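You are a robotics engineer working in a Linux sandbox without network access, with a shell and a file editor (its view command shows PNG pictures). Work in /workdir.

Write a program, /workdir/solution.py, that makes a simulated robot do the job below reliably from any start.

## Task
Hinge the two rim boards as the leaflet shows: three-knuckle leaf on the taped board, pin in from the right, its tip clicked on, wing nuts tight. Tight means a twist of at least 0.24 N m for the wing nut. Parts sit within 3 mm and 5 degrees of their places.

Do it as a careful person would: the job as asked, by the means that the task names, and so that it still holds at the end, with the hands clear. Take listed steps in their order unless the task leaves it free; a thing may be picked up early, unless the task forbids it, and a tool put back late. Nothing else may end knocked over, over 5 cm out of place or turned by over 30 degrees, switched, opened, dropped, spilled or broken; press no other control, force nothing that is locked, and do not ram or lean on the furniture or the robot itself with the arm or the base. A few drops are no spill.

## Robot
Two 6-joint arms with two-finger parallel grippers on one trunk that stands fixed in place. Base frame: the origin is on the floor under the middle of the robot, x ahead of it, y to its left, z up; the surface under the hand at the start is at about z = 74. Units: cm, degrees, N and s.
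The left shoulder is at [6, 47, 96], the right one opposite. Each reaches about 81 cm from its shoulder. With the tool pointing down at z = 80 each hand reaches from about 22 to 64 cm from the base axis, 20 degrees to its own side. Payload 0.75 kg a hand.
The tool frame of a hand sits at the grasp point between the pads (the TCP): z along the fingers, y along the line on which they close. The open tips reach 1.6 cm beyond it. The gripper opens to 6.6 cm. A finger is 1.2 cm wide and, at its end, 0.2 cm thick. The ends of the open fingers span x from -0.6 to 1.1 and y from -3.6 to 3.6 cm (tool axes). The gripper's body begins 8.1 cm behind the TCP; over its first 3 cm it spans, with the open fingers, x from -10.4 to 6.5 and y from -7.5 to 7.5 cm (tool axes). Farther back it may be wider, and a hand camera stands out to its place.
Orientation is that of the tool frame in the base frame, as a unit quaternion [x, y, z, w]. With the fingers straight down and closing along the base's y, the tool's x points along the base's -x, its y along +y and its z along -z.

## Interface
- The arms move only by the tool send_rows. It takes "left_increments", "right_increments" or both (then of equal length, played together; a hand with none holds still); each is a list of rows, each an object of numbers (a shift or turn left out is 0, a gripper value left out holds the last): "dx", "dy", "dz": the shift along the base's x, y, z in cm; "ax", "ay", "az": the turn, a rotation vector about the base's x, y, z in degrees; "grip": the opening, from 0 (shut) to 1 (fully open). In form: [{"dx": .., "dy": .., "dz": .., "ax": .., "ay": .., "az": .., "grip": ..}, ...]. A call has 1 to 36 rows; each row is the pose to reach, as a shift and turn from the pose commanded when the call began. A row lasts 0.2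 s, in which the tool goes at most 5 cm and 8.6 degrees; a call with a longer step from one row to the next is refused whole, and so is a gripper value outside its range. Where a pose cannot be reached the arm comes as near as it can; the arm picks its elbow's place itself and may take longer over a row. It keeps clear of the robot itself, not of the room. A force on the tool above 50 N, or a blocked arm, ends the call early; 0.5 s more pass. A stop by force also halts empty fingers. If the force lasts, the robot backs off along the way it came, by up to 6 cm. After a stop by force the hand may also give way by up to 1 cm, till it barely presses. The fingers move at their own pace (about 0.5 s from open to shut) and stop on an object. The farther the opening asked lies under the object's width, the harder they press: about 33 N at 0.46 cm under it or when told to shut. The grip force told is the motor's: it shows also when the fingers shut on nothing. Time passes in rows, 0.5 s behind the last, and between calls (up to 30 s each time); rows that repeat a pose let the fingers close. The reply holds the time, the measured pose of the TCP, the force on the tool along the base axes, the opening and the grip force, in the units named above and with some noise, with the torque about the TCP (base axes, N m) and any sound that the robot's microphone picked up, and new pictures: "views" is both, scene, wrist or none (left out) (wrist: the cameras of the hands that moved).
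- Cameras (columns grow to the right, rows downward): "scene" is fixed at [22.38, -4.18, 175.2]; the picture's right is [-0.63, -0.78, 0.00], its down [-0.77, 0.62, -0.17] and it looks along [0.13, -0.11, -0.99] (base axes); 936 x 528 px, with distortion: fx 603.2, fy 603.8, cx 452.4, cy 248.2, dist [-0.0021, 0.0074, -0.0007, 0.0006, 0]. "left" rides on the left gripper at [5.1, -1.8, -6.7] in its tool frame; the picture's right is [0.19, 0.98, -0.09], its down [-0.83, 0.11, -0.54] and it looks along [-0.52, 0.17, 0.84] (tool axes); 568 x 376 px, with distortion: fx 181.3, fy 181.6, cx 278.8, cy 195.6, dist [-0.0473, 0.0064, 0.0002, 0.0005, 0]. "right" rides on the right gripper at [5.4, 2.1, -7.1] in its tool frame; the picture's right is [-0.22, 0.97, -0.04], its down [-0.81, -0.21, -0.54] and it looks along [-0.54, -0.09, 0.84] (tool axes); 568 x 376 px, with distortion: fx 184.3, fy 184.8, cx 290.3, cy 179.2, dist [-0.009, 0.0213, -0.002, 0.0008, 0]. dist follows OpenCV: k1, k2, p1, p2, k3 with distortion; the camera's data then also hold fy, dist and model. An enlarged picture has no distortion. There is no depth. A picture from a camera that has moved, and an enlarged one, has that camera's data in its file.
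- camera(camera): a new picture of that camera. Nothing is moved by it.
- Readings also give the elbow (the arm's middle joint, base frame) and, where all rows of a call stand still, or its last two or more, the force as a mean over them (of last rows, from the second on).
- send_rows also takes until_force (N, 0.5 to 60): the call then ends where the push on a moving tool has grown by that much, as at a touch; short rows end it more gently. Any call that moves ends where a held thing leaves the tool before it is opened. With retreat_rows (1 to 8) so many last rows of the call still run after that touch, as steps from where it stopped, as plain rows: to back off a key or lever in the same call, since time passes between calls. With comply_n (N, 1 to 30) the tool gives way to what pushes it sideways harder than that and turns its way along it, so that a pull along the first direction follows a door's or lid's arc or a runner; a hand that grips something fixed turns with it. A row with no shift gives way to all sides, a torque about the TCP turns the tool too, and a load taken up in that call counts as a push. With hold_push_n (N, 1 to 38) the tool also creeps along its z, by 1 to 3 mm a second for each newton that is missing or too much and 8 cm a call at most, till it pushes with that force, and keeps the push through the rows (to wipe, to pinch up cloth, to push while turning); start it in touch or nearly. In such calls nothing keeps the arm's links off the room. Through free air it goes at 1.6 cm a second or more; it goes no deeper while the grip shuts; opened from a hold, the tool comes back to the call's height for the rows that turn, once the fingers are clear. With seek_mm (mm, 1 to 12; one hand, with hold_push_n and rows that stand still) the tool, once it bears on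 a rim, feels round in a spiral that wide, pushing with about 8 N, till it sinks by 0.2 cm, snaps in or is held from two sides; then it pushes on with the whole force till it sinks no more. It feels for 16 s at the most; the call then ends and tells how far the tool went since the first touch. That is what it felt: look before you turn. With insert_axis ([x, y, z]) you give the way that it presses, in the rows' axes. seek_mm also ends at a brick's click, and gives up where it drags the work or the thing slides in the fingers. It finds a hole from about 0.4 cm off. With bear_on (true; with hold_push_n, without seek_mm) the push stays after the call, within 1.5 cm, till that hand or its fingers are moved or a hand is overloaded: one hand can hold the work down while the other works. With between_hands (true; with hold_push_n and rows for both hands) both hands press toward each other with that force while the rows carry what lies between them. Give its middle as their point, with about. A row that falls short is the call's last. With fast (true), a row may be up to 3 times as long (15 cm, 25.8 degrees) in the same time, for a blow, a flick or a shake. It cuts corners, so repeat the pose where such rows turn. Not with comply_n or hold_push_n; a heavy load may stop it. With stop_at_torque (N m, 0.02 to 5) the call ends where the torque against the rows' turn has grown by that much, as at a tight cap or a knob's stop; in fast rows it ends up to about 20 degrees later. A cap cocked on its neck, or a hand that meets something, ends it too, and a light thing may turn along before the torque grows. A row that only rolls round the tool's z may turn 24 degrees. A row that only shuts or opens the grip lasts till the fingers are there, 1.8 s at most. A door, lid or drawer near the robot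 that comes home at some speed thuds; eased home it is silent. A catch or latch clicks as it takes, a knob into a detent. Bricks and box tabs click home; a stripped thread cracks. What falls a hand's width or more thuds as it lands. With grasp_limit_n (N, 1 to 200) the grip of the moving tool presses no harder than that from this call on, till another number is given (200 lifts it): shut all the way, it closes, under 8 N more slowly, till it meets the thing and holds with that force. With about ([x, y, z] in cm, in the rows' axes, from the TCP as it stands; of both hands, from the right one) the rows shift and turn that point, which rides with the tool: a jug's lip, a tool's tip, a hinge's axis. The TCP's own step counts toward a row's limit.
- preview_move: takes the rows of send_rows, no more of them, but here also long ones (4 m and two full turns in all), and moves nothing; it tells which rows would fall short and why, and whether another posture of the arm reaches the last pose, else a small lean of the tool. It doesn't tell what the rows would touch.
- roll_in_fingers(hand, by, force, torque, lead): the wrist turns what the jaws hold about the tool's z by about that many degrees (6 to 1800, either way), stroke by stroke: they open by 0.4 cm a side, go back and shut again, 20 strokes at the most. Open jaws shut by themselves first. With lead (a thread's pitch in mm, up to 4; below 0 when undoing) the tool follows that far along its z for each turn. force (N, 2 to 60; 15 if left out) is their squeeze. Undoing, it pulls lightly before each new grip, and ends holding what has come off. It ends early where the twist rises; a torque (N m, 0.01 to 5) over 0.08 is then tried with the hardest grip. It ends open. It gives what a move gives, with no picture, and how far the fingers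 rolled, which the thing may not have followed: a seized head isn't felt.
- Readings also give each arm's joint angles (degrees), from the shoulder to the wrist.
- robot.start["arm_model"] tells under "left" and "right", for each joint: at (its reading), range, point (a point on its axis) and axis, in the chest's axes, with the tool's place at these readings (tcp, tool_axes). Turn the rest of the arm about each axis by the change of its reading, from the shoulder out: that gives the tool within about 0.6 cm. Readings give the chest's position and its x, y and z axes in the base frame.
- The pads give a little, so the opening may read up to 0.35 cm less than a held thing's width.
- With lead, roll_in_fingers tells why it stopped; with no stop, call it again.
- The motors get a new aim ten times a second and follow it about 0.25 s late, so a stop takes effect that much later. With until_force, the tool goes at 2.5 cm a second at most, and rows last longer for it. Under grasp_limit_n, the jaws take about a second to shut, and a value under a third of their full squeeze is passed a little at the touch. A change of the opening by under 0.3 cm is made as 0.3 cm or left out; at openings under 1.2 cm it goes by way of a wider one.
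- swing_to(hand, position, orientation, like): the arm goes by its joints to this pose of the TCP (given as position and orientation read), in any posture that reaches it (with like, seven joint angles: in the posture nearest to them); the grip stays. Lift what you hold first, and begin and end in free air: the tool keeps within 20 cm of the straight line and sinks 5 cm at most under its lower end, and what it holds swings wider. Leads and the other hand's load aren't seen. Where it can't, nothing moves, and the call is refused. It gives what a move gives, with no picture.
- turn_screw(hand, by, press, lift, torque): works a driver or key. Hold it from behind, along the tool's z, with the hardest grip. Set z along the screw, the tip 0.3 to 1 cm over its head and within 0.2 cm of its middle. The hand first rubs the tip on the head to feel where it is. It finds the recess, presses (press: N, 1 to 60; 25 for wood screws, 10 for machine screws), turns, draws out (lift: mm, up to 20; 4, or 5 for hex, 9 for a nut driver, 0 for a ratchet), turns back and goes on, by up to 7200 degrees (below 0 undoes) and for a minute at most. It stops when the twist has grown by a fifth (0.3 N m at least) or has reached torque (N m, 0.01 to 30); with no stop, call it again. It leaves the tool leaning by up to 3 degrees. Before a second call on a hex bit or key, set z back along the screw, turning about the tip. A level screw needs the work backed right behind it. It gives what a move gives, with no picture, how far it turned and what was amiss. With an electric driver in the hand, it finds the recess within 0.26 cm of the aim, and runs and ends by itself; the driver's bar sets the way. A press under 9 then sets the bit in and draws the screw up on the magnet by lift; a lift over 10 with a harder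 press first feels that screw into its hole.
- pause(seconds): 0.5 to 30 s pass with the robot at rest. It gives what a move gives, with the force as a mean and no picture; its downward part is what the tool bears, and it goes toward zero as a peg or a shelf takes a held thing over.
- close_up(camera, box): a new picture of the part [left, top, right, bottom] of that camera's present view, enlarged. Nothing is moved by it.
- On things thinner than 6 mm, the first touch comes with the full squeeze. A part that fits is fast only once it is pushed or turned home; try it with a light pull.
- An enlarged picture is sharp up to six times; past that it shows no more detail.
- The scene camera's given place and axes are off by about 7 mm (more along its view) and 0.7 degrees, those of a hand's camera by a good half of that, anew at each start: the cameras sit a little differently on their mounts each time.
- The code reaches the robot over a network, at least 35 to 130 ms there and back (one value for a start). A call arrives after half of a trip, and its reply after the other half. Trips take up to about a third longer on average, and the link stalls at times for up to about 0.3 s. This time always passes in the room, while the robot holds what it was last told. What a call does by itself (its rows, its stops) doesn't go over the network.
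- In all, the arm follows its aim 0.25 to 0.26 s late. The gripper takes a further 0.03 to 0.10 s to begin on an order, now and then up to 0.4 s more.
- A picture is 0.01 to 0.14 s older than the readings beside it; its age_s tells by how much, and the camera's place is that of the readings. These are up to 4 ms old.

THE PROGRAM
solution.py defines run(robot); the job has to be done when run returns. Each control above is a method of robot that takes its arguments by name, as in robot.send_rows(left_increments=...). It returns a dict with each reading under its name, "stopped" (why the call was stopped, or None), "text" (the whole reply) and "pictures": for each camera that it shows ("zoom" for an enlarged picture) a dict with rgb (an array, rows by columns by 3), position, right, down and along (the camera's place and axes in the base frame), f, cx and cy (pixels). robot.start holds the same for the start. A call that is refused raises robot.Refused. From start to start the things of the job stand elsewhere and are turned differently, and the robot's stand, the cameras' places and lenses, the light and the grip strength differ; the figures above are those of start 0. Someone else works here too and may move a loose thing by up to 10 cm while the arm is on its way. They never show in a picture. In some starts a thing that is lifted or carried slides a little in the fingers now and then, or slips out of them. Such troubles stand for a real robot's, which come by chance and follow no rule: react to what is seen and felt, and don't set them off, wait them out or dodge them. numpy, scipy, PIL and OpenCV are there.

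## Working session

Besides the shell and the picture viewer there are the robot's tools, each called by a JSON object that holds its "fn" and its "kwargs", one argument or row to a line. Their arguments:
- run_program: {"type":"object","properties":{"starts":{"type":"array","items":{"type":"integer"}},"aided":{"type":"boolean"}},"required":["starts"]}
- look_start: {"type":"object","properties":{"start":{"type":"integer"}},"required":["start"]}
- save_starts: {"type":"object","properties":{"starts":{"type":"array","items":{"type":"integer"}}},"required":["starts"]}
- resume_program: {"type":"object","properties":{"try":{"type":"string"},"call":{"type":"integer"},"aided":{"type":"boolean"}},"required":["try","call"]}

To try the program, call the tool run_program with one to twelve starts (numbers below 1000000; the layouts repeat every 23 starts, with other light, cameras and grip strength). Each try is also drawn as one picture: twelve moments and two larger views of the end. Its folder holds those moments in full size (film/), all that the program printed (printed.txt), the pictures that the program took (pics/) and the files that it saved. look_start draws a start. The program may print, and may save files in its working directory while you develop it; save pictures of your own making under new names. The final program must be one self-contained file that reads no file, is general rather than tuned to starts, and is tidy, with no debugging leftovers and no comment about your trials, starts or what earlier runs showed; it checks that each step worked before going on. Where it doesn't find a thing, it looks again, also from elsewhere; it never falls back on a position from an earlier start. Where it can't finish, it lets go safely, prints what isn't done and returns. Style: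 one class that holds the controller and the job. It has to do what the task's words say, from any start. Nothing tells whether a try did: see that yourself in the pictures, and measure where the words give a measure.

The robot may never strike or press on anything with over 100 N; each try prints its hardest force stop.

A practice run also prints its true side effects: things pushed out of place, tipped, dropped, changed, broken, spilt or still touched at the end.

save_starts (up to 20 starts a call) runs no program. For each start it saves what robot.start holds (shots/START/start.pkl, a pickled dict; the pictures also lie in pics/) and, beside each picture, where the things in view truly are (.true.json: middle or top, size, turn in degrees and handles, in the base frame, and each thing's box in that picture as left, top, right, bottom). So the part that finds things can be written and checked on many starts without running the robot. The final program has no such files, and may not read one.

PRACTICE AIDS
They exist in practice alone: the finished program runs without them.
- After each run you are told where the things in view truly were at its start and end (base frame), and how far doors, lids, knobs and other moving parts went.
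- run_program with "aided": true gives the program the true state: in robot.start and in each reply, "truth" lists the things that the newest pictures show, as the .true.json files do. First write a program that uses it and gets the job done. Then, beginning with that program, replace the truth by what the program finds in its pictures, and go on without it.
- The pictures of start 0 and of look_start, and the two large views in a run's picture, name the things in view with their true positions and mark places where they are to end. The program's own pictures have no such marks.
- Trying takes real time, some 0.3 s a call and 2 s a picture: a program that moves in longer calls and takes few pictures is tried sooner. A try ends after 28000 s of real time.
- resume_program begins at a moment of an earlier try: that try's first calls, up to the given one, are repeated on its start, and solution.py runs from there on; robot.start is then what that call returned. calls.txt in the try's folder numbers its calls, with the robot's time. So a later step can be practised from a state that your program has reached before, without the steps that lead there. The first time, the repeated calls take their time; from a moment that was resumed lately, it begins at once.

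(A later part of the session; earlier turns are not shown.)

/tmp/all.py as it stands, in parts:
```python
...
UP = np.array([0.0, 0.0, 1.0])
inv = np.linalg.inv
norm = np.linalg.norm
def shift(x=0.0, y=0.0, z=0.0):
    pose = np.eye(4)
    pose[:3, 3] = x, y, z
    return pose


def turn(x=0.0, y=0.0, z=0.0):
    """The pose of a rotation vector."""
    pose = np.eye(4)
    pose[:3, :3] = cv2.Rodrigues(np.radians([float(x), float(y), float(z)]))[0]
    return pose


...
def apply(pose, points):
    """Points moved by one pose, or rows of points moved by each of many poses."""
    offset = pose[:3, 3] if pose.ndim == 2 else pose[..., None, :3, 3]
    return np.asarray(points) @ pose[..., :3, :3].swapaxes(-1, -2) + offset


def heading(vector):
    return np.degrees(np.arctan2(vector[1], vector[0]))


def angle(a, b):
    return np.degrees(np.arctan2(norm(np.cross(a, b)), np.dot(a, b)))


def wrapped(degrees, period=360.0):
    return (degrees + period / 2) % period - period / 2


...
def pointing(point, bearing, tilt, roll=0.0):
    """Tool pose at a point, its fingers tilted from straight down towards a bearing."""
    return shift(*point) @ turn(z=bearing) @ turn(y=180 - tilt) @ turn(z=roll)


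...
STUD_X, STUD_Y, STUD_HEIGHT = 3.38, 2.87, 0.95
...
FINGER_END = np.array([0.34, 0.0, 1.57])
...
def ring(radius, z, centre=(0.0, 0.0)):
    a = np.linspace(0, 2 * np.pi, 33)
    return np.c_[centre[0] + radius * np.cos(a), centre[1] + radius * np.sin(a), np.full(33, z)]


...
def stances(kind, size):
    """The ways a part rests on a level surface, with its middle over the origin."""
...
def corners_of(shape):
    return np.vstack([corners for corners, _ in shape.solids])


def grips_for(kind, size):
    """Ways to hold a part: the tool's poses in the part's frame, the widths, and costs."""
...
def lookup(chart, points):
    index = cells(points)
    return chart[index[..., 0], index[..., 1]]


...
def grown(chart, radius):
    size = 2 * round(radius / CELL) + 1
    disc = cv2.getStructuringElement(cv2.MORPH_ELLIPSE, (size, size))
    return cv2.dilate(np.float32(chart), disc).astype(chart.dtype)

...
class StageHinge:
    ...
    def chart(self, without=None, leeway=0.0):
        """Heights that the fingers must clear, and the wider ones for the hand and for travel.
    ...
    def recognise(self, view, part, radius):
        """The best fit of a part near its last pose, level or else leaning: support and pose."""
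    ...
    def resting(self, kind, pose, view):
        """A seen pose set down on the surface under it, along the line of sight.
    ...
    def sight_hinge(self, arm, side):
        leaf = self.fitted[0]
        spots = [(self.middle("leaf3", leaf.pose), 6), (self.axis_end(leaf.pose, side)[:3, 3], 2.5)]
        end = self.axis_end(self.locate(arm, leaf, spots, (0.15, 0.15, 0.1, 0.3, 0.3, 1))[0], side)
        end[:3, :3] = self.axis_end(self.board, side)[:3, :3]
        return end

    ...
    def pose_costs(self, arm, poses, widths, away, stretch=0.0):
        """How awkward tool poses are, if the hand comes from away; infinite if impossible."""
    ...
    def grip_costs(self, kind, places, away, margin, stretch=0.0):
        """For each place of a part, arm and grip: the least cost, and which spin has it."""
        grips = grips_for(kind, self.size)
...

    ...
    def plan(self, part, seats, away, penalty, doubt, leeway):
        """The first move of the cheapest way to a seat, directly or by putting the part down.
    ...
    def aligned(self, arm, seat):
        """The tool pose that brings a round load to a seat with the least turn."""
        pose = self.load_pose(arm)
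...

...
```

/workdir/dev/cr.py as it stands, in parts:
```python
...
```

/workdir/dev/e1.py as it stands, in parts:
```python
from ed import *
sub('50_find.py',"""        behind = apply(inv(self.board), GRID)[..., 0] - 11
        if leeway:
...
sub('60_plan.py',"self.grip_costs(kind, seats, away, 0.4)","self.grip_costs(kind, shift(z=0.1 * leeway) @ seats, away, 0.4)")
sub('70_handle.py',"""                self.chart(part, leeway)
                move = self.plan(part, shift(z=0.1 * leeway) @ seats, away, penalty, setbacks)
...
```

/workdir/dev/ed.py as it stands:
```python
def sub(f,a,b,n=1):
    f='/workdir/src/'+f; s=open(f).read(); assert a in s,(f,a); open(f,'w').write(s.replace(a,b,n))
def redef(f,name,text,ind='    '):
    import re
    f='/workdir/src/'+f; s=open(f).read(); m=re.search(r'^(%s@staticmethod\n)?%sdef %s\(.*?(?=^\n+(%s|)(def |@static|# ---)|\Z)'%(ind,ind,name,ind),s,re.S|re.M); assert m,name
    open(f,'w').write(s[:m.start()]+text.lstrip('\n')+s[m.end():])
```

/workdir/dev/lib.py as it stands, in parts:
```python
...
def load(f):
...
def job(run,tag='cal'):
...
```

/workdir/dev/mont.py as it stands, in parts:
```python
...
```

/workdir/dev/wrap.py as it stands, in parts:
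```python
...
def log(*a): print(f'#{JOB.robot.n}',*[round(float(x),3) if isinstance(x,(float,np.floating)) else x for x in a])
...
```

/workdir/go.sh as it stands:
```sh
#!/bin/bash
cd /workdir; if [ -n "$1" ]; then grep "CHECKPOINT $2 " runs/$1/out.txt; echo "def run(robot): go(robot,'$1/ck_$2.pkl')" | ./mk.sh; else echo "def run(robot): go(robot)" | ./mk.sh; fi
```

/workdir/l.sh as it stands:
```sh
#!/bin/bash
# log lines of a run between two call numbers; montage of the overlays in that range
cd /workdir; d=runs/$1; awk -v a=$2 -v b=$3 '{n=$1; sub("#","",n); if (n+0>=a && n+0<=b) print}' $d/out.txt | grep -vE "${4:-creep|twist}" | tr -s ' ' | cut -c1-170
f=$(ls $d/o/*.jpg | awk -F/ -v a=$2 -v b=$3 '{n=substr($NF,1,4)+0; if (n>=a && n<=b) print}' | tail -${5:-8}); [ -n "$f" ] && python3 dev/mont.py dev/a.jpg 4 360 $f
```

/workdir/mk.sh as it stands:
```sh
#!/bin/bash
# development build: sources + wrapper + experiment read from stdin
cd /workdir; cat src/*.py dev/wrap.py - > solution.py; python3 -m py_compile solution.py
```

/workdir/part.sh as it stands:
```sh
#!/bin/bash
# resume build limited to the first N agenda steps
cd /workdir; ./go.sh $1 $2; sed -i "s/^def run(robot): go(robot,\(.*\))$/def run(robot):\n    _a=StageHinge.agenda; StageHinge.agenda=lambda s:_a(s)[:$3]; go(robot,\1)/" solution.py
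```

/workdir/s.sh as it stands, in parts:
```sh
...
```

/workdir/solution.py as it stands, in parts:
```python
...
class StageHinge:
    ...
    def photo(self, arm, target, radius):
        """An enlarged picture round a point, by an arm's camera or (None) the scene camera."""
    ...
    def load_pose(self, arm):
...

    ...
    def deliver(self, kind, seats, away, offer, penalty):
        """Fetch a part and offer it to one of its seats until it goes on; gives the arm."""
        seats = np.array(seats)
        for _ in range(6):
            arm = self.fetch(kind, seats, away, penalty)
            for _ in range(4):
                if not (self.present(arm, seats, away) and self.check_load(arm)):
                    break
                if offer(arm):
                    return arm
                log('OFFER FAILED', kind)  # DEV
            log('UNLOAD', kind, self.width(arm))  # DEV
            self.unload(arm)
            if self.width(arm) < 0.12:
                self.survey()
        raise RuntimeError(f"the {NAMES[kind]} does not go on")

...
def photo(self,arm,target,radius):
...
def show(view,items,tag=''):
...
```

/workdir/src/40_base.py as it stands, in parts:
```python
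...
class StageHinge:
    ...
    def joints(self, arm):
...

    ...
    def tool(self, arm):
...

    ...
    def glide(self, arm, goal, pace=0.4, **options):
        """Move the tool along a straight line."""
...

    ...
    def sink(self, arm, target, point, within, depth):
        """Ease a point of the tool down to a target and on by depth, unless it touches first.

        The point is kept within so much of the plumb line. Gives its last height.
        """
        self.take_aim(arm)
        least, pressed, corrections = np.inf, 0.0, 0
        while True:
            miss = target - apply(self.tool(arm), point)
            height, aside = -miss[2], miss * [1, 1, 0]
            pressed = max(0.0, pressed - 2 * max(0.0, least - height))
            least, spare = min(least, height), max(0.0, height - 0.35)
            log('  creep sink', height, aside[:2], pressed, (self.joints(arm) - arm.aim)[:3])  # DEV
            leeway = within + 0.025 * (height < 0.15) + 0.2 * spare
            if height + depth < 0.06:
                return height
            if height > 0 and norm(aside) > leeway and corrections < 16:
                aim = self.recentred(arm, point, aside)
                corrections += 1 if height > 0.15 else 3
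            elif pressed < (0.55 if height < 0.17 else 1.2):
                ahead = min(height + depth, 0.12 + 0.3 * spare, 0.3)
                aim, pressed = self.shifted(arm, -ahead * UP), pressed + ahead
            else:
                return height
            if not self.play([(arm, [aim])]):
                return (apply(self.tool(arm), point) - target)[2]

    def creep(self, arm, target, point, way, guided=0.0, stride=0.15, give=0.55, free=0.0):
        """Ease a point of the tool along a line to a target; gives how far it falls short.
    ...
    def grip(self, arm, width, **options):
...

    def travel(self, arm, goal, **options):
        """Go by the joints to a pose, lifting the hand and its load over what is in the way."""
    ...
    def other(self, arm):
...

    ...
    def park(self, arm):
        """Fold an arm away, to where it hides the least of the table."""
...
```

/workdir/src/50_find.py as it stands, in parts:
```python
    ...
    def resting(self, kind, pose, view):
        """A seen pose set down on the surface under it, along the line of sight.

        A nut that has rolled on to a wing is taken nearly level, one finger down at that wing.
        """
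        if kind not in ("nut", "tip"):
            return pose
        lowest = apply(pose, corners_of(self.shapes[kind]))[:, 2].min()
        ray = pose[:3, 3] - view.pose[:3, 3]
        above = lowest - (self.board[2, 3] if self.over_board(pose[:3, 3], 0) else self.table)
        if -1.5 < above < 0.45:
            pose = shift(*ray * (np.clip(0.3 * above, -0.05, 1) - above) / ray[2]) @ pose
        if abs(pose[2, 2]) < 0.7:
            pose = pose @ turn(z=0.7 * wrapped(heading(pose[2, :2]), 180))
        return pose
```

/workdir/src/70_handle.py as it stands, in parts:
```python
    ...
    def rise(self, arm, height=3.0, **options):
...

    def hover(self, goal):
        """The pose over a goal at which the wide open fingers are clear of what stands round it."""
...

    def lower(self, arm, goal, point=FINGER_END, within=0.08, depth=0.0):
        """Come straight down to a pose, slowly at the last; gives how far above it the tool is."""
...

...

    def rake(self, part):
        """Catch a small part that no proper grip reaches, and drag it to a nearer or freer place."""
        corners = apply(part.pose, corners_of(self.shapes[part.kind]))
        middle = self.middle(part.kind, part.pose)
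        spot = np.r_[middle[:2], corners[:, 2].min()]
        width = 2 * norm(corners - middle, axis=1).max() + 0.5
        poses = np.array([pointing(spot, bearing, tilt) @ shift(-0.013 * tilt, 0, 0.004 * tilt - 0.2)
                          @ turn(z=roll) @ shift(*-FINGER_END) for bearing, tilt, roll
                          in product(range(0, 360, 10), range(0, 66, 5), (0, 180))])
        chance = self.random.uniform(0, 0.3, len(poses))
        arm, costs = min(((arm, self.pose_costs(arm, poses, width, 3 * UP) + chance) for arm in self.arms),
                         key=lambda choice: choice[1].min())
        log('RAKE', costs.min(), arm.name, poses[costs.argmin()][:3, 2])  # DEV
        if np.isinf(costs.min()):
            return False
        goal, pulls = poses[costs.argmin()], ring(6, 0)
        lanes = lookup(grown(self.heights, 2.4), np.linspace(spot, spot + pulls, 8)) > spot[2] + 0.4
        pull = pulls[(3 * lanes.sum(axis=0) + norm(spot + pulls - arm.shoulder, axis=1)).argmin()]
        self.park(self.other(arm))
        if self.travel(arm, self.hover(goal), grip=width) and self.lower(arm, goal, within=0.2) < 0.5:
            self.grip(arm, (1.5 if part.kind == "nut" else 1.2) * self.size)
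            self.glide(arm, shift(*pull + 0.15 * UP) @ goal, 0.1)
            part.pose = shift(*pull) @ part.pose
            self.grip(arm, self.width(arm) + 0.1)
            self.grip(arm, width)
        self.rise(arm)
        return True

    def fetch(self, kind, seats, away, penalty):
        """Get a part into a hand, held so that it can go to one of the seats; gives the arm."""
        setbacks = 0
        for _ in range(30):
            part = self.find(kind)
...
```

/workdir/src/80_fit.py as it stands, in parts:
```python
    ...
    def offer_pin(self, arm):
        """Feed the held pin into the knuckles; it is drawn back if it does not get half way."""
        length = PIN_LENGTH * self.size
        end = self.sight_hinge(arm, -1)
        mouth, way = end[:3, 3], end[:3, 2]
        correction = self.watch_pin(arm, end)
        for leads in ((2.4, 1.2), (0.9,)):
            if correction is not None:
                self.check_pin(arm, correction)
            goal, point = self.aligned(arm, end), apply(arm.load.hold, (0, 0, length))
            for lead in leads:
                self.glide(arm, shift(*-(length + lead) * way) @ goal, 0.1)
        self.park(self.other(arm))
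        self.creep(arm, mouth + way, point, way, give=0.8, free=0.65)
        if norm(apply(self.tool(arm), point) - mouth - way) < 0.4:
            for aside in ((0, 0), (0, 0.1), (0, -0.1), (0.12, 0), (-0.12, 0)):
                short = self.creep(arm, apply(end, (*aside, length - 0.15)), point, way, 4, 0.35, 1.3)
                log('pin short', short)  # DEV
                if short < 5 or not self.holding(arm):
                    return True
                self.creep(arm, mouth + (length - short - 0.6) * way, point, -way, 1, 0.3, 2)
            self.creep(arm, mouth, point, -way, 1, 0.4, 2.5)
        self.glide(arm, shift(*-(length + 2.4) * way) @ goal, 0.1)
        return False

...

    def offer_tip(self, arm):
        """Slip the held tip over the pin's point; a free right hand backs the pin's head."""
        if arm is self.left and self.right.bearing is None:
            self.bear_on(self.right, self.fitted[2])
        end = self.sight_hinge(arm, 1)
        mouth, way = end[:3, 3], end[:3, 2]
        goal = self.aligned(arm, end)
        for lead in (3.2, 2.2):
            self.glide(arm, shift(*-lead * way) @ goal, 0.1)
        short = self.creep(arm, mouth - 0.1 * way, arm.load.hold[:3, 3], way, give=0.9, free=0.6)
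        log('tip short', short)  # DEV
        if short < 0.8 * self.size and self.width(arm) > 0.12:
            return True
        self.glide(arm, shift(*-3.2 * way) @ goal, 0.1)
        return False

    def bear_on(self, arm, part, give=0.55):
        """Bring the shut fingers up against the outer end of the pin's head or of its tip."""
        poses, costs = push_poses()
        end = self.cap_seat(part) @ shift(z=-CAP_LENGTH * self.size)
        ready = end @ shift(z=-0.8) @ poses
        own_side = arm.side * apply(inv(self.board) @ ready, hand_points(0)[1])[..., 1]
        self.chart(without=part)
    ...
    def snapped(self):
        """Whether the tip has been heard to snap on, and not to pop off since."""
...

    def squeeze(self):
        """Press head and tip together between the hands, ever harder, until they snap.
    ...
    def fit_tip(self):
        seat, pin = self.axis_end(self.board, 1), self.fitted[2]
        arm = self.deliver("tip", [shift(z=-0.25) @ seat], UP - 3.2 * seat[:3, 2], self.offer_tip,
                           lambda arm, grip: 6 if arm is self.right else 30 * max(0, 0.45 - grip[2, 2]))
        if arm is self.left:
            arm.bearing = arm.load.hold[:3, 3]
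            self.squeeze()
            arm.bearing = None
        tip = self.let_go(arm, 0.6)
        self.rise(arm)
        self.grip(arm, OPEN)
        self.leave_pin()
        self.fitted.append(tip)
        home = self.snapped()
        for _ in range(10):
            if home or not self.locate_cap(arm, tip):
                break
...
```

View /workdir/dev/a.jpg

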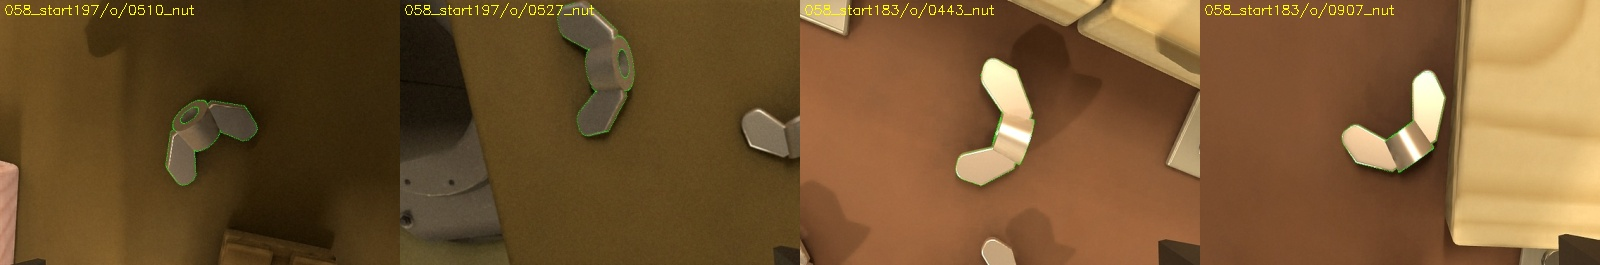

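```bash
cd /workdir; cat > /tmp/t.py <<'E'
import sys,re; sys.path.insert(0,'/workdir/dev')
from lib import *
j=job('058_start197','s4')
print([(p.kind,p.pose[:3,3]) for p in j.loose],j.board[:3,3])
stud = j.size * np.array([STUD_X, STUD_Y, STUD_HEIGHT])
seats = np.array([j.board @ shift(*stud) @ turn(z=yaw) for yaw in range(0, 360, 15)])
pen=lambda arm, grip: np.interp(angle(grip[:3, 2], -UP), (20, 41), (0, 4), right=np.inf)
p=j.loose[0]
for n in (510,527,541):
    v=load(f'/workdir/runs/058_start197/v/{n:04d}.pkl'); v.blockers=[]
    ray=v.pose[:3,:3]@np.r_[(np.array([284,188])-v.centre)/v.f,1]; spot=v.pose[:3,3]+ray*(j.table+0.6-v.pose[2,3])/ray[2]
    p.pose=shift(*spot[:2],j.table)@stances('nut',j.size)[0]
    s,pose=j.recognise(v,p,3); p.pose=j.resting('nut',pose,v); p.rolled=abs(pose[2,1])>0.12
    j.chart(p,0); here=j.grip_costs('nut',p.pose[None],3*UP,0.7)[0][0]; g=grips_for('nut',j.size)
    print(n,round(s,2),p.pose[:3,3],p.pose[:3,2],[sorted(set(round(angle(G[:3,2],-UP)) for G in g.poses[np.isfinite(h)])) for h in here], j.plan(p,seats,2*UP,pen,0,0).cost)
E
python3 /tmp/t.py
```

```text
[('nut', array([ 31.38, -16.61,  73.86])), ('nut', array([ 39.52, -22.28,  73.86])), ('nut', array([57.15, -9.93, 73.86])), ('nut', array([ 31.83, -11.51,  73.86]))] [47.39  0.08 76.74]
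510 0.9 [31.01 -6.94 74.17] [-0.58  0.68 -0.45] [[100, 110], [100, 110, 120, 130]] 13.152400377946735
527 0.67 [26.58 -8.27 73.74] [-0.89  0.03  0.46] [[], [70, 80, 90]] 8.23134336109545
541 0.94 [ 24.88 -13.34  73.83] [-0.58 -0.81  0.03] [[], []] inf
```

```bash
cd /workdir; ./l.sh 058_start183 907 945 xxx 0 | sed 's/creep sink //' | cut -c1-70 | awk 'NR<4||NR%3==0||NR>28' | paste - -; grep -c RAKE runs/054*/out.txt runs/058*/out.txt | grep -v ":0" | tr '\n' ' '; ./l.sh 058_start190 178 250 "creep" 4 | cut -c1-130
```

```text
#907 sight nut 0.983 [-0.04 -0.04 -0.05 -0.47 -0.92 -2.78] h 0.587 [-1	#907 plan nut inf left 3.229 39.048 None
#907 RAKE 0.441 right [-0. -0. -1.]	#911 0.388 [ 0.33 -0.01] 0.0 [ 0.2 -0.01 0.23]
#914 0.392 [ 0.32 -0.09] 0.0 [0.73 0.16 1.06]	#917 0.384 [ 0.32 -0.13] 0.0 [1.35 0.3 1.14]
#920 0.387 [ 0.3 -0.15] 0.0 [1.94 0.37 1.25]	#923 0.389 [ 0.29 -0.15] 0.0 [2.57 0.37 1.41]
#926 0.414 [ 0.25 -0.2 ] 0.0 [3.11 0.42 0.73]	#929 0.426 [ 0.24 -0.22] 0.282 [3.31 0.06 0.55]
#932 0.427 [ 0.22 -0.25] 0.71 [ 3.29 -0.45 0.55]	#934 0.427 [ 0.2 -0.28] 0.996 [ 3.29 -0.82 0.62]
#935 0.437 [ 0.2 -0.27] 1.14 [ 3.28 -1.03 0.68]	#936 0.437 [ 0.19 -0.28] 1.286 [ 3.28 -1.19 0.64]
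 #937 ['stopped in row 1 (right hand): the force on the tool passed it	#944 sight nut -0.079 [ 0.05 -0.06 0. 0. 0.01 -0.05] h 0.629 [-1. -0. 
runs/054_start152/out.txt:1 runs/054_start159/out.txt:2 runs/054_start160/out.txt:4 runs/054_start163/out.txt:1 runs/058_start182/out.txt:1 runs/058_start183/out.txt:3 runs/058_start197/out.txt:5 #193 NOTE pick blocked
#196 sight leaf2 0.975 [ 0.06 -0.06 -0. -0.65 2.24 -0.24] h 1.578 [0.05 0. 1. ] 1.0
#196 plan leaf2 55.37 left 4.374 30.516 (array([65.32, 11.77, 76.41]), 0, 31)
#198 sight leaf2 0.974 [-0.01 0.06 0.17 1.27 -3.8 0.03] h 1.745 [-0.02 -0.01 1. ] 1.0
#209 NOTE pick blocked
#212 sight leaf2 0.966 [-0.14 -0.18 0.05 0.49 -0. 1.19] h 1.799 [-0.02 -0.02 1. ] 1.0
#212 plan leaf2 38.03 left 4.374 34.165 (array([ 40.2 , -13.41, 75.52]), 0, 35)
#214 sight leaf2 0.942 [-0.05 0.01 -0.21 -1.25 1.4 -0.06] h 1.585 [0. 0. 1.] 1.0
#232 NOTE pick blocked
#235 sight leaf2 0.961 [-0.08 -0. 0.17 0.64 0.2 0.04] h 1.754 [ 0.01 -0.01 1. ] 1.0
#235 plan leaf2 37.275 left 4.374 39.378 (array([ 39.14, -12.03, 75.52]), 0, 40)
#237 sight leaf2 0.926 [-0.05 0.06 -0.17 -0.56 -0.01 -0.07] h 1.581 [ 0.01 -0. 1. ] 0.994
#242 at grip [-0.05 0.11 0.01 0.21 0. 0.08]
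#245 load leaf2 4.36 0.97 [-0.16 -0.01 0.07 0.33 -0.1 -0.54]
```

```bash
cd /workdir; cat > /tmp/e.py <<'E'
import sys; sys.path.insert(0,'/workdir/dev')
from ed import *
sub('50_find.py','''            pose = pose @ turn(z=0.7 * wrapped(heading(pose[2, :2]), 180))
''','''            pose = pose @ turn(z=0.7 * wrapped(heading(pose[2, :2]), 180) + 180 * (pose[2, 0] > 0))
''')
sub('40_base.py','''            if height > 0 and norm(aside) > leeway and corrections < 16:
''','''            hemmed_in = np.abs(self.joints(arm) - arm.aim)[[0, 2]].max() > 1.8
            if height > 0 and norm(aside) > leeway and corrections < 16 and not hemmed_in:
''')
sub('80_fit.py','''            self.creep(arm, mouth, point, -way, 1, 0.4, 2.5)
''','''            if self.creep(arm, mouth, point, -way, 1, 0.4, 2.5) > 1.5:
                return True
''')
redef('70_handle.py','rake','''
    def rake(self, part):
        """Catch a small part that no proper grip reaches, and drag it to a nearer or freer place."""
        corners = apply(part.pose, corners_of(self.shapes[part.kind]))
        middle = self.middle(part.kind, part.pose)
        spot = np.r_[middle[:2], corners[:, 2].min()]
        width = 2 * norm(corners - middle, axis=1).max() + 0.5
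        poses = np.array([pointing(spot, bearing, tilt) @ shift(-0.013 * tilt, 0, 0.004 * tilt - 0.2)
                          @ turn(z=roll) @ shift(*-FINGER_END) for bearing, tilt, roll
                          in product(range(0, 360, 10), range(0, 66, 5), (0, 180))])
        costs = np.array([self.pose_costs(arm, poses, width, 3 * UP)
                          + self.pose_costs(arm, poses, width + 1.5, 3 * UP).clip(0, 4)
                          + self.random.uniform(0, 0.5, len(poses)) for arm in self.arms])
        hand, best = np.unravel_index(costs.argmin(), costs.shape)
        arm, goal, ends = self.arms[hand], poses[best], spot + ring(6, 0)
        log('RAKE', costs.min(), arm.name, goal[:3, 2], spot)  # DEV
        if np.isinf(costs.min()):
            return False
        lanes = lookup(grown(self.heights, 2.4), np.linspace(spot, ends, 8)) > spot[2] + 0.4
        beyond_front = np.maximum(0, -16 - apply(inv(self.board), ends)[:, 0])
        off_mid_reach = np.abs(norm((ends - arm.shoulder)[:, :2], axis=1) - 42)
        pull = ends[(3 * lanes.sum(axis=0) + 4 * beyond_front + off_mid_reach).argmin()] - spot
        self.park(self.other(arm))
        if self.travel(arm, self.hover(goal), grip=width) and self.lower(arm, goal, within=0.2) < 0.5:
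            self.grip(arm, (1.5 if part.kind == "nut" else 1.2) * self.size)
            self.glide(arm, shift(*pull + 0.15 * UP) @ goal, 0.1)
            part.pose = shift(*pull) @ part.pose
            self.grip(arm, self.width(arm) + 0.1)
            self.grip(arm, width)
        self.rise(arm)
        return True
''')
E
python3 /tmp/e.py; python3 dev/cr.py runs/058_start180 runs/058_start197 | cut -c1-330; ./l.sh 058_start180 400 500 "creep" 4 | tail -12 | cut -c1-130; grep -nE "GHOST|SURVEY|plan pin|CHECKPOINT" runs/058_start180/out.txt | awk '{printf "%s %s %s|", $1,$2,($2=="GHOST"||$2=="plan"?$4$5$6:"")}' | sed -E 's/[0-9]+:#//g' | cut -c1-1300; grep -E "pin|board" dev/all.txt | head -3
```

```text
runs/058_start180 #160 0.8>-0.11 n4 max0.08 end0.08 | #251 1.9>-0.06 n26 max0.20 end0.03 | #276 9.1>5.22 n66 max0.88 end0.88 | #341 0.5>-0.25 n6 max0.88 end0.50 | #346 5.9>6.28 n23 max0.78 end0.78 | #368 0.5>-0.10 n9 max0.88 end0.35 | #376 6.8>6.87 n23 max0.53 end0.53 | #398 0.5>0.29 n9 max1.11 end1.11 | #406 7.0>7.25 n23 max1.1
runs/058_start197 #145 1.2>-0.00 n10 max0.26 end0.13 | #236 1.9>0.83 n32 max0.29 end0.19 | #285 1.9>-0.03 n23 max0.11 end0.06 | #307 8.2>-0.06 n29 max0.22 end0.22 | #374 0.9>0.17 n20 max0.22 end0.13 | #397 2.2>0.39 n48 max0.18 end0.04 | #454 0.6>0.57 n7 max0.19 end0.18
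#428 pin short 7.248
#459 pin short 7.547
 #479 ['stopped in row 1 (right hand): the held thing left the tool; the commanded pose is now the measured one']
 #491 ['right hand out of reach, approached as far as the arm can: row 36 (row 36: joint 4, 6 at its end (1 is at the shoulder); s
#491 OFFER FAILED pin
 #493 ['right hand out of reach, approached as far as the arm can: row 32 (row 32: joint 6 at its end (1 is at the shoulder); shor
#493 UNLOAD pin 0.0
100 SURVEY |100 CHECKPOINT |169 CHECKPOINT |216 CHECKPOINT |219 plan 1.655right1.517|525 SURVEY |533 GHOST [50.4919.4273.67]|560 SURVEY |567 GHOST [49.8919.0274.37]|596 SURVEY |598 plan 1.859right1.517|603 plan 1.985right1.517|621 plan 2.629right1.517|623 GHOST [52.12-8.2273.67]|652 SURVEY |658 GHOST [53.4133.9373.67]|687 SURVEY |694 GHOST [56.0913.2273.67]|724 SURVEY |733 GHOST [53.0913.8273.67]|762 SURVEY |769 GHOST [57.1117.3874.37]|799 SURVEY |805 plan 2.052right1.517|810 plan 2.376right1.517|825 plan 7.31right1.517|827 GHOST [52.08-8.2673.52]|855 SURVEY |861 plan 2.658right1.517|865 plan 3.326right1.517|869 plan 2.289right1.517|1125 CHECKPOINT |1483 CHECKPOINT |1651 CHECKPOINT |1910 CHECKPOINT |2059 CHECKPOINT |2248 CHECKPOINT |2253 CHECKPOINT |
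   pin tip 38.1 -4.3 74.7 | 1.5 1.5 1.8 | 93.0 90
   pin rest 32.0 -16.3 74.9 | 6.9 3.9 1.9 | -119.0 0
   pin tip 35.8 11.2 75.1 | 1.5 1.5 1.8 | -10.0 0
```

```bash
cd /workdir; cat > /tmp/e.py <<'E'
import sys; sys.path.insert(0,'/workdir/dev')
from ed import *
sub('80_fit.py','''        log('tip short', short)  # DEV
''','''        log('tip short', short, (inv(end) @ self.load_pose(arm))[:3, 2:].T.ravel(), np.array(self.state[arm.name + '_force']) @ self.board[:3, :3], self.size)  # DEV
        if short > 0.7: [show(self.photo(a, mouth - way, 2.2), [(self.shapes['tip'], self.load_pose(arm))], 'stall') for a in self.arms]  # DEV
''')
E
python3 /tmp/e.py; ./part.sh 058_start182 s3 4; sed -i 's/for _ in range(6):\n            arm = self.fetch/X/' solution.py; python3 - <<'E'
s=open('/workdir/solution.py').read(); s=s.replace("for _ in range(6):\n            arm = self.fetch","for _ in range(1):\n            arm = self.fetch"); open('/workdir/solution.py','w').write(s)
E
```

```text
#337 CHECKPOINT s3 t 611.2 real 893
```

{"fn": "resume_program", "kwargs": {
  "try": "058_start182",
  "call": 337
}}

```text
start 182: the program ran to its end; ended at 956 s after 314 calls; force stops 0; side effects: none; picture: runs/059_start182/film.png
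truly, at the start (base frame, cm): three-knuckle stage hinge leaf middle [47.9, 21.3, 75.5], turned 89.0 degrees; two-knuckle stage hinge leaf middle [58.0, 17.4, 75.5], turned 77.0 degrees; ball-head pin middle [29.1, -11.3, 74.5], turned 5.0 degrees; pin tip middle [37.1, 0.6, 73.8], turned -83.0 degrees; wing nut middle [39.1, -13.6, 73.7], turned 115.0 degrees; wing nut middle [52.5, -17.5, 73.7], turned -117.0 degrees; wing nut middle [48.5, -10.7, 73.7], turned -129.0 degrees; wing nut middle [43.6, -16.9, 73.7], turned 179.0 degrees; leaf rest middle [54.1, 18.8, 74.0], turned -109.0 degrees; pin rest middle [29.1, -11.6, 74.0], turned -85.0 degrees; cross screwdriver middle [48.6, 31.6, 74.6], turned -8.0 degrees; cross-head screw middle [48.9, 39.7, 75.0], turned -111.0 degrees; cross-head screw middle [52.1, 38.5, 75.0], turned -111.0 degrees; cross-head screw middle [55.4, 37.2, 75.0], turned -111.0 degrees; screw block middle [53.8, 37.9, 74.1], turned -111.0 degrees; cross-head screw middle [58.7, 36.0, 75.0], turned -111.0 degrees
truly, at the end (base frame, cm): three-knuckle stage hinge leaf middle [50.9, 1.3, 77.3], turned -103.0 degrees; two-knuckle stage hinge leaf middle [46.9, 2.1, 77.3], turned -103.0 degrees; ball-head pin middle [48.8, 1.4, 77.4], turned -13.0 degrees; pin tip middle [50.0, 6.7, 77.4], turned 167.0 degrees; wing nut middle [39.1, -13.6, 73.7], turned 115.0 degrees; wing nut middle [52.5, -17.5, 73.7], turned -117.0 degrees; wing nut middle [48.5, -10.7, 73.7], turned -129.0 degrees; wing nut middle [43.6, -16.9, 73.7], turned 179.0 degrees; wedge middle [44.7, 54.9, 73.9], turned 32.0 degrees; cross-head screw middle [48.9, 39.7, 75.0], turned -111.0 degrees; cross screwdriver middle [48.6, 31.6, 74.6], turned -8.0 degrees;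 cross-head screw middle [52.1, 38.5, 75.0], turned -111.0 degrees; screw block middle [53.8, 37.9, 74.1], turned -111.0 degrees; eye hook middle [45.7, 69.2, 75.3], turned -113.0 degrees; cross-head screw middle [55.4, 37.2, 75.0], turned -111.0 degrees; cross-head screw middle [58.7, 36.0, 75.0], turned -111.0 degrees
```

```bash
cd /workdir; d=$(ls -d runs/* | tail -1); ./s.sh 1 900; python3 dev/cr.py $d; grep -E "tip short|load tip|locate" $d/out.txt | tr -s ' '; ls $d/o/*stall* && python3 dev/mont.py dev/a.jpg 4 420 $(ls $d/o/*stall* | head -8)
```

```text
== runs/059_start182
#339 inf tip|#339 RAKE 1.607|#465 OFFER FAILED tip|#522 OFFER FAILED tip|#579 OFFER FAILED tip| #637 ['heard: snap']|#651 END 4 t 956.4 real 431|

runs/059_start182 #390 1.1>0.24 n28 max0.36 end0.07 | #421 2.4>1.13 n42 max0.36 end0.09 | #471 2.3>0.79 n49 max0.23 end0.10 | #528 2.2>0.80 n49 max0.21 end0.09 | #585 2.1>0.73 n45 max0.20 end0.09 | #642 0.6>0.56 n5 max0.08 end0.08
#374 load tip 1.25 0.957 [ 0. 0.02 0.02 -0.09 0.33 -0.39]
#377 load tip 1.25 0.977 [ 0.01 0. -0.01 -0.39 0.15 -0.61]
#379 locate tip [-0.02 -0.03 0.04 0.06 0.08 0.81] 0.938
#419 locate leaf3 [-0.05 -0.03 0.06 -0.06 -0.1 0.54] 0.728
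#462 tip short 1.128 [-0. -0.05 1. 0.04 -0.08 -1.23] [-8.04 9.03 2.3 ] 0.943
#467 load tip 1.25 0.979 [-0.01 0. 0.01 -0.11 -0.2 -0.21]
#469 locate leaf3 [-0.02 -0.06 0.09 -0.05 -0.11 0.23] 0.684
#519 tip short 0.787 [ 0.02 -0.02 1. -0.04 -0.09 -0.89] [10.72 1.04 -3.9 ] 0.943
#524 load tip 1.25 0.97 [-0. 0.01 -0. 0.07 -0.15 -0.12]
#526 locate leaf3 [ 0.03 -0.06 0.14 -0.13 -0.14 -0.06] 0.765
#576 tip short 0.803 [ 0.01 -0.04 1. -0.07 -0.07 -0.9 ] [-8.95 10.88 0.8 ] 0.943
#581 load tip 1.25 0.987 [ 0.01 -0. -0. -0.06 0.08 -0.1 ]
#583 locate leaf3 [ 0.03 -0.07 0.09 -0.01 -0.08 -0.29] 0.767
#629 tip short 0.734 [ 0.02 -0.03 1. 0.08 -0.04 -0.83] [3.49 7.18 0.8 ] 0.943
runs/059_start182/o/0463_stall.jpg
runs/059_start182/o/0464_stall.jpg
runs/059_start182/o/0520_stall.jpg
runs/059_start182/o/0521_stall.jpg
runs/059_start182/o/0577_stall.jpg
runs/059_start182/o/0578_stall.jpg
runs/059_start182/o/0630_stall.jpg
runs/059_start182/o/0631_stall.jpg
```

View /workdir/dev/a.jpg

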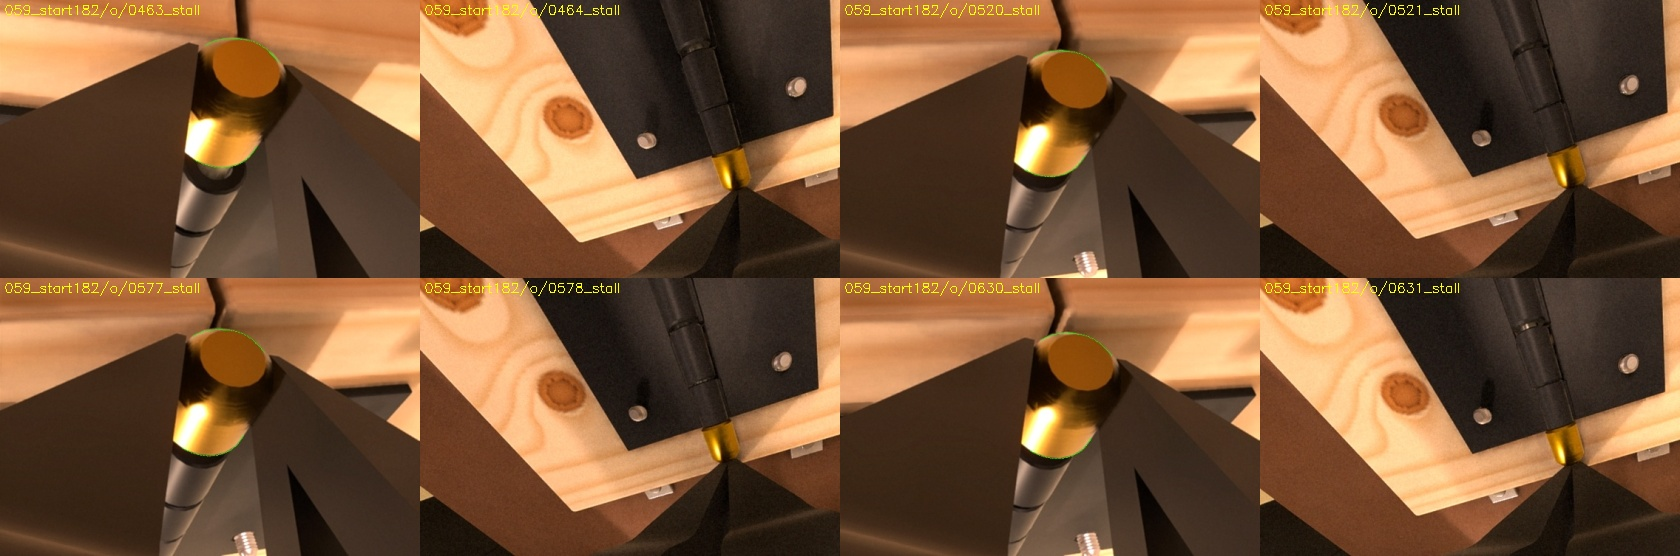

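```bash
cd /workdir; cat > /tmp/e.py <<'E'
import sys; sys.path.insert(0,'/workdir/dev')
from ed import *
redef('80_fit.py','offer_tip','''
    def offer_tip(self, arm):
        """Slip the held tip over the pin's point, and press it on if the right hand is free."""
        if arm is self.left and self.right.bearing is None:
            self.bear_on(self.right, self.fitted[2])
        end = self.sight_hinge(arm, 1)
        mouth, way = end[:3, 3], end[:3, 2]
        goal, point = self.aligned(arm, end), arm.load.hold[:3, 3]
        for lead in (3.2, 2.2):
            self.glide(arm, shift(*-lead * way) @ goal, 0.1)
        short = self.creep(arm, mouth - 0.1 * way, point, way, give=1.1, free=0.6)
        log('tip short', short)  # DEV
        if arm is self.left and short < 1.1 * self.size:
            arm.bearing = point
            self.squeeze()
            arm.bearing = None
        standoff = (mouth - apply(self.tool(arm), point)) @ way
        if self.snapped() or standoff < 0.9 * self.size and self.width(arm) > 0.12:
            return True
        self.glide(arm, shift(*-3.2 * way) @ goal, 0.1)
        return False
''')
sub('80_fit.py','''        if arm is self.left:
            arm.bearing = arm.load.hold[:3, 3]
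            self.squeeze()
            arm.bearing = None
        tip = ''','''        tip = ''')
E
python3 /tmp/e.py; ./go.sh
```

```text
(no output)
```

{"fn": "run_program", "kwargs": {
  "starts": [220,222,205,203,206,223]
}}

```text
start 220: the program ran to its end; ended at 2067 s after 1125 calls; force stops 0; side effects: none; picture: runs/060_start220/film.png
truly, at the start (base frame, cm): three-knuckle stage hinge leaf middle [42.5, 23.4, 75.6], turned 150.0 degrees; two-knuckle stage hinge leaf middle [53.1, 22.2, 75.6], turned 126.0 degrees; ball-head pin middle [28.6, -0.1, 74.5], turned -6.0 degrees; pin tip middle [34.2, 15.4, 73.8], turned -32.0 degrees; wing nut middle [31.8, -10.9, 73.7], turned -165.0 degrees; wing nut middle [32.1, -17.5, 73.7], turned 22.0 degrees; wing nut middle [58.4, -10.2, 73.7], turned 66.0 degrees; wing nut middle [40.7, -22.3, 73.7], turned 104.0 degrees; pin rest middle [28.6, -0.3, 74.0], turned -96.0 degrees; leaf rest middle [47.9, 22.3, 74.0], turned -96.0 degrees; cross screwdriver middle [49.2, 32.2, 74.6], turned -8.0 degrees
truly, at the end (base frame, cm): three-knuckle stage hinge leaf middle [49.8, -0.2, 77.4], turned -99.0 degrees; two-knuckle stage hinge leaf middle [45.8, 0.4, 77.4], turned -99.0 degrees; ball-head pin middle [47.7, -0.2, 77.4], turned -9.0 degrees; pin tip middle [48.6, 5.3, 77.4], turned -6.0 degrees; wing nut middle [45.0, 3.2, 77.8], turned -115.0 degrees; wing nut middle [51.3, 2.3, 77.8], turned -50.0 degrees; wing nut middle [44.3, -2.2, 77.8], turned -167.0 degrees; wing nut middle [50.6, -3.1, 77.8], turned -47.0 degrees; wedge middle [45.4, 51.6, 73.9], turned -8.0 degrees; screw block middle [51.4, 41.1, 74.1], turned -89.0 degrees; eye hook middle [38.6, 69.3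, 75.2], turned -128.0 degrees; cross screwdriver middle [49.2, 32.2, 74.6], turned -8.0 degrees; leaf rest middle [47.9, 22.3, 74.0], turned -96.0 degrees; hanger block middle [59.3, 66.3, 77.3], turned 31.0 degrees

start 222: the program ran to its end; ended at 2791 s after 1571 calls; force stops 0; side effects: none; picture: runs/060_start222/film.png
truly, at the start (base frame, cm): three-knuckle stage hinge leaf middle [37.7, 30.5, 76.5], turned -173.0 degrees; two-knuckle stage hinge leaf middle [50.6, 31.5, 76.5], turned 79.0 degrees; ball-head pin middle [32.1, 9.8, 75.6], turned -17.0 degrees; pin tip middle [28.9, 20.8, 74.8], turned -105.0 degrees; wing nut middle [39.4, -3.5, 74.7], turned 165.0 degrees; wing nut middle [34.0, -2.5, 74.7], turned 171.0 degrees; wing nut middle [44.9, -1.5, 74.7], turned -127.0 degrees; wing nut middle [47.6, -8.7, 74.7], turned -17.0 degrees; leaf rest middle [44.8, 30.8, 74.9], turned -92.0 degrees; cross screwdriver middle [42.6, 40.7, 75.5], turned 1.0 degrees; cross-head screw middle [40.5, 50.0, 75.9], turned -89.0 degrees; pin rest middle [32.0, 9.5, 75.0], turned -107.0 degrees; cross-head screw middle [47.2, 50.1, 75.9], turned -89.0 degrees; cross-head screw middle [50.5, 50.2, 75.9], turned -89.0 degrees; screw block middle [45.5, 50.1, 75.0], turned -89.0 degrees; wedge middle [34.1, 61.3, 74.8], turned -6.0 degrees
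truly, at the end (base frame, cm): three-knuckle stage hinge leaf middle [52.3, 13.5, 78.7], turned -85.0 degrees; two-knuckle stage hinge leaf middle [47.9, 13.1, 78.7], turned -85.0 degrees; ball-head pin middle [50.2, 13.0, 78.7], turned -175.0 degrees; pin tip middle [49.6, 18.9, 78.7], turned 8.0 degrees; wing nut middle [53.9, 10.6, 79.1], turned 152.0 degrees; wing nut middle [46.4, 15.9, 79.1], turned 96.0 degrees; wing nut middle [47.0, 10.0, 79.1], turned 125.0 degrees; wing nut middle [53.4, 16.5, 79.1], turned 148.0 degrees; cross-head screw middle [40.5, 50.0, 75.9], turned -89.0 degrees; cross-head screw middle [43.9, 50.0, 75.9], turned -89.0 degrees; cross screwdriver middle [42.6, 40.7, 75.5], turned 1.0 degrees; wedge middle [34.1, 61.3, 74.8], turned -6.0 degrees; screw block middle [45.5, 50.1, 75.0], turned -89.0 degrees; cross-head screw middle [47.2, 50.1, 75.9], turned -89.0 degrees; eye hook middle [28.3, 69.3, 76.1], turned -95.0 degrees; cross-head screw middle [50.5, 50.2, 75.9], turned -89.0 degrees

start 205: the program ran to its end; ended at 2371 s after 1376 calls; force stops 1, the hardest at 50 N; side effects: none; picture: runs/060_start205/film.png
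truly, at the start (base frame, cm): three-knuckle stage hinge leaf middle [47.9, 21.3, 75.5], turned 89.0 degrees; two-knuckle stage hinge leaf middle [58.0, 17.4, 75.5], turned 77.0 degrees; ball-head pin middle [29.1, -11.3, 74.5], turned 5.0 degrees; pin tip middle [37.1, 0.6, 73.8], turned -83.0 degrees; wing nut middle [39.1, -13.6, 73.7], turned 115.0 degrees; wing nut middle [52.5, -17.5, 73.7], turned -117.0 degrees; wing nut middle [48.5, -10.7, 73.7], turned -129.0 degrees; wing nut middle [43.6, -16.9, 73.7], turned 179.0 degrees; pin rest middle [29.1, -11.6, 74.0], turned -85.0 degrees; leaf rest middle [54.1, 18.8, 74.0], turned -109.0 degrees; cross screwdriver middle [48.6, 31.6, 74.6], turned -8.0 degrees; cross-head screw middle [48.9, 39.7, 75.0], turned -111.0 degrees; cross-head screw middle [52.1, 38.5, 75.0], turned -111.0 degrees; cross-head screw middle [55.4, 37.2, 75.0], turned -111.0 degrees; screw block middle [53.8, 37.9, 74.1], turned -111.0 degrees; cross-head screw middle [58.7, 36.0, 75.0], turned -111.0 degrees
truly, at the end (base frame, cm): three-knuckle stage hinge leaf middle [50.9, 1.3, 77.3], turned -103.0 degrees; two-knuckle stage hinge leaf middle [46.9, 2.1, 77.3], turned -103.0 degrees; ball-head pin middle [48.8, 1.3, 77.4], turned -13.0 degrees; pin tip middle [50.0, 6.6, 77.4], turned 166.0 degrees; wing nut middle [52.6, 3.6, 77.7], turned 14.0 degrees; wing nut middle [45.2, -0.4, 77.7], turned -77.0 degrees; wing nut middle [46.3, 5.0, 77.7], turned -15.0 degrees; wing nut middle [51.4, -1.7, 77.7], turned -40.0 degrees; wedge middle [44.7, 54.9, 73.9], turned 32.0 degrees; cross-head screw middle [48.9, 39.7, 75.0], turned -111.0 degrees; cross screwdriver middle [48.6, 31.6, 74.6], turned -8.0 degrees; cross-head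 screw middle [52.1, 38.5, 75.0], turned -111.0 degrees; screw block middle [53.8, 37.9, 74.1], turned -111.0 degrees; eye hook middle [45.7, 69.2, 75.3], turned -113.0 degrees; cross-head screw middle [55.4, 37.2, 75.0], turned -111.0 degrees; cross-head screw middle [58.7, 36.0, 75.0], turned -111.0 degrees

start 203: the program ran to its end; ended at 2242 s after 1240 calls; force stops 0; side effects: none; picture: runs/060_start203/film.png
truly, at the start (base frame, cm): three-knuckle stage hinge leaf middle [49.1, 18.9, 75.9], turned 57.0 degrees; two-knuckle stage hinge leaf middle [58.0, 17.2, 75.9], turned -113.0 degrees; ball-head pin middle [37.7, -5.6, 74.8], turned 6.0 degrees; pin tip middle [42.4, 12.4, 74.0], turned -8.0 degrees; wing nut middle [35.1, -17.4, 73.9], turned -48.0 degrees; wing nut middle [47.5, -13.2, 73.9], turned 81.0 degrees; wing nut middle [56.8, -19.5, 73.9], turned -81.0 degrees; wing nut middle [49.8, -22.5, 73.9], turned 131.0 degrees; pin rest middle [37.7, -5.8, 74.2], turned -84.0 degrees; leaf rest middle [53.3, 18.2, 74.2], turned -103.0 degrees; cross screwdriver middle [51.1, 36.1, 74.9], turned -39.0 degrees
truly, at the end (base frame, cm): three-knuckle stage hinge leaf middle [55.3, 1.6, 77.9], turned -95.0 degrees; two-knuckle stage hinge leaf middle [50.8, 1.9, 77.9], turned -95.0 degrees; ball-head pin middle [53.0, 1.4, 78.0], turned 175.0 degrees; pin tip middle [53.6, 7.3, 78.0], turned 174.0 degrees; wing nut middle [49.3, -1.0, 78.3], turned 35.0 degrees; wing nut middle [56.3, -1.6, 78.3], turned 56.0 degrees; wing nut middle [49.8, 4.9, 78.3], turned 102.0 degrees; wing nut middle [56.7, 4.4, 78.3], turned 134.0 degrees; wedge middle [45.3, 52.8, 74.2], turned 27.0 degrees; cross screwdriver middle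 [51.1, 36.1, 74.9], turned -39.0 degrees; cross-head screw middle [53.2, 43.1, 75.4], turned -113.0 degrees; eye hook middle [40.1, 70.8, 75.6], turned -95.0 degrees; cross-head screw middle [56.8, 41.6, 75.4], turned -113.0 degrees; screw block middle [58.5, 40.9, 74.3], turned -113.0 degrees; cross-head screw middle [60.3, 40.2, 75.4], turned -113.0 degrees; cross-head screw middle [63.8, 38.7, 75.4], turned -113.0 degrees

start 206: the program ran to its end; ended at 2565 s after 1850 calls; force stops 3, the hardest at 50 N; side effects: none; picture: runs/060_start206/film.png
truly, at the start (base frame, cm): three-knuckle stage hinge leaf middle [37.2, 18.5, 76.3], turned 91.0 degrees; two-knuckle stage hinge leaf middle [48.9, 19.6, 76.3], turned 73.0 degrees; ball-head pin middle [31.7, -19.8, 75.2], turned 158.0 degrees; pin tip middle [31.8, 2.9, 74.6], turned 147.0 degrees; wing nut middle [33.1, -7.7, 74.4], turned -141.0 degrees; wing nut middle [39.6, -19.0, 74.4], turned -98.0 degrees; wing nut middle [44.9, -12.4, 74.4], turned -87.0 degrees; wing nut middle [46.4, -17.1, 74.4], turned -97.0 degrees; pin rest middle [31.9, -20.7, 74.7], turned -59.0 degrees; leaf rest middle [43.6, 18.7, 74.6], turned -89.0 degrees; cross screwdriver middle [34.4, 27.8, 75.4], turned 0.0 degrees; cross-head screw middle [36.5, 36.5, 75.8], turned -91.0 degrees; cross-head screw middle [40.3, 36.5, 75.8], turned -91.0 degrees; cross-head screw middle [44.1, 36.5, 75.8], turned -91.0 degrees
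truly, at the end (base frame, cm): three-knuckle stage hinge leaf middle [47.4, -2.1, 77.7], turned 95.0 degrees; two-knuckle stage hinge leaf middle [43.2, -2.4, 78.6], turned -85.0 degrees; ball-head pin middle [45.3, -2.7, 78.2], turned -177.0 degrees; pin tip middle [44.8, 3.0, 78.3], turned 2.0 degrees; wing nut middle [33.1, -7.7, 74.4], turned -141.0 degrees; wing nut middle [48.5, 1.0, 79.2], turned 164.0 degrees; wing nut middle [53.0, -14.4, 74.3], turned -106.0 degrees; wing nut middle [46.4, -17.1, 74.4], turned -97.0 degrees; wedge middle [27.5, 48.5, 74.6], turned 63.0 degrees; cross-head screw middle [36.5, 36.5, 75.8], turned -91.0 degrees; eye hook middle [30.7, 58.6, 76.1], turned -63.0 degrees; cross-head screw middle [40.3, 36.5, 75.8], turned -91.0 degrees; cross-head screw middle [44.1, 36.5, 75.8], turned -91.0 degrees; screw block middle [42.2, 36.5, 74.8], turned -91.0 degrees; cross screwdriver middle [34.4, 27.8, 75.4], turned 0.0 degrees; cross-head screw middle [47.9, 36.4, 75.8], turned -91.0 degrees

start 223: the program ran to its end; ended at 2022 s after 1268 calls; force stops 1, the hardest at 50 N; side effects: none; picture: runs/060_start223/film.png
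truly, at the start (base frame, cm): three-knuckle stage hinge leaf middle [46.8, 13.5, 76.4], turned 95.0 degrees; two-knuckle stage hinge leaf middle [60.4, 11.8, 76.4], turned -77.0 degrees; ball-head pin middle [29.8, -19.4, 75.5], turned -10.0 degrees; pin tip middle [38.9, -6.8, 74.7], turned 169.0 degrees; wing nut middle [36.7, -18.3, 74.5], turned -164.0 degrees; wing nut middle [46.0, -34.1, 74.5], turned -23.0 degrees; wing nut middle [48.5, -20.4, 74.5], turned 51.0 degrees; wing nut middle [43.9, -25.1, 74.5], turned -4.0 degrees; pin rest middle [29.7, -19.7, 74.9], turned -100.0 degrees; leaf rest middle [53.6, 12.6, 74.7], turned -102.0 degrees; cross screwdriver middle [47.9, 24.3, 75.3], turned -12.0 degrees; cross-head screw middle [57.6, 28.3, 75.8], turned -85.0 degrees; wedge middle [43.5, 37.5, 74.7], turned -27.0 degrees; cross-head screw middle [61.0, 28.6, 75.8], turned -85.0 degrees; screw block middle [62.7, 28.8, 74.8], turned -85.0 degrees; leaflet middle [76.9, -15.2, 86.6], turned -89.0 degrees
truly, at the end (base frame, cm): three-knuckle stage hinge leaf middle [54.2, -9.4, 78.7], turned -100.0 degrees; two-knuckle stage hinge leaf middle [49.5, -8.7, 78.7], turned -100.0 degrees; ball-head pin middle [51.8, -9.3, 78.8], turned -11.0 degrees; pin tip middle [52.9, -3.1, 78.8], turned 167.0 degrees; wing nut middle [47.7, -11.5, 79.2], turned 95.0 degrees; wing nut middle [56.0, -6.6, 79.2], turned 100.0 degrees; wing nut middle [48.8, -5.4, 79.2], turned 104.0 degrees; wing nut middle [54.9, -12.7, 79.2], turned 87.0 degrees; wedge middle [43.5, 37.5, 74.7], turned -27.0 degrees; eye hook middle [50.2, 52.9, 76.0], turned -73.0 degrees; pin rest middle [29.7, -19.7, 74.9], turned -100.0 degrees; cross screwdriver middle [47.9, 24.3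, 75.3], turned -12.0 degrees; cross-head screw middle [57.6, 28.3, 75.8], turned -85.0 degrees; hanger block middle [64.3, 59.3, 78.1], turned 170.0 degrees; cross-head screw middle [61.0, 28.6, 75.8], turned -85.0 degrees
```

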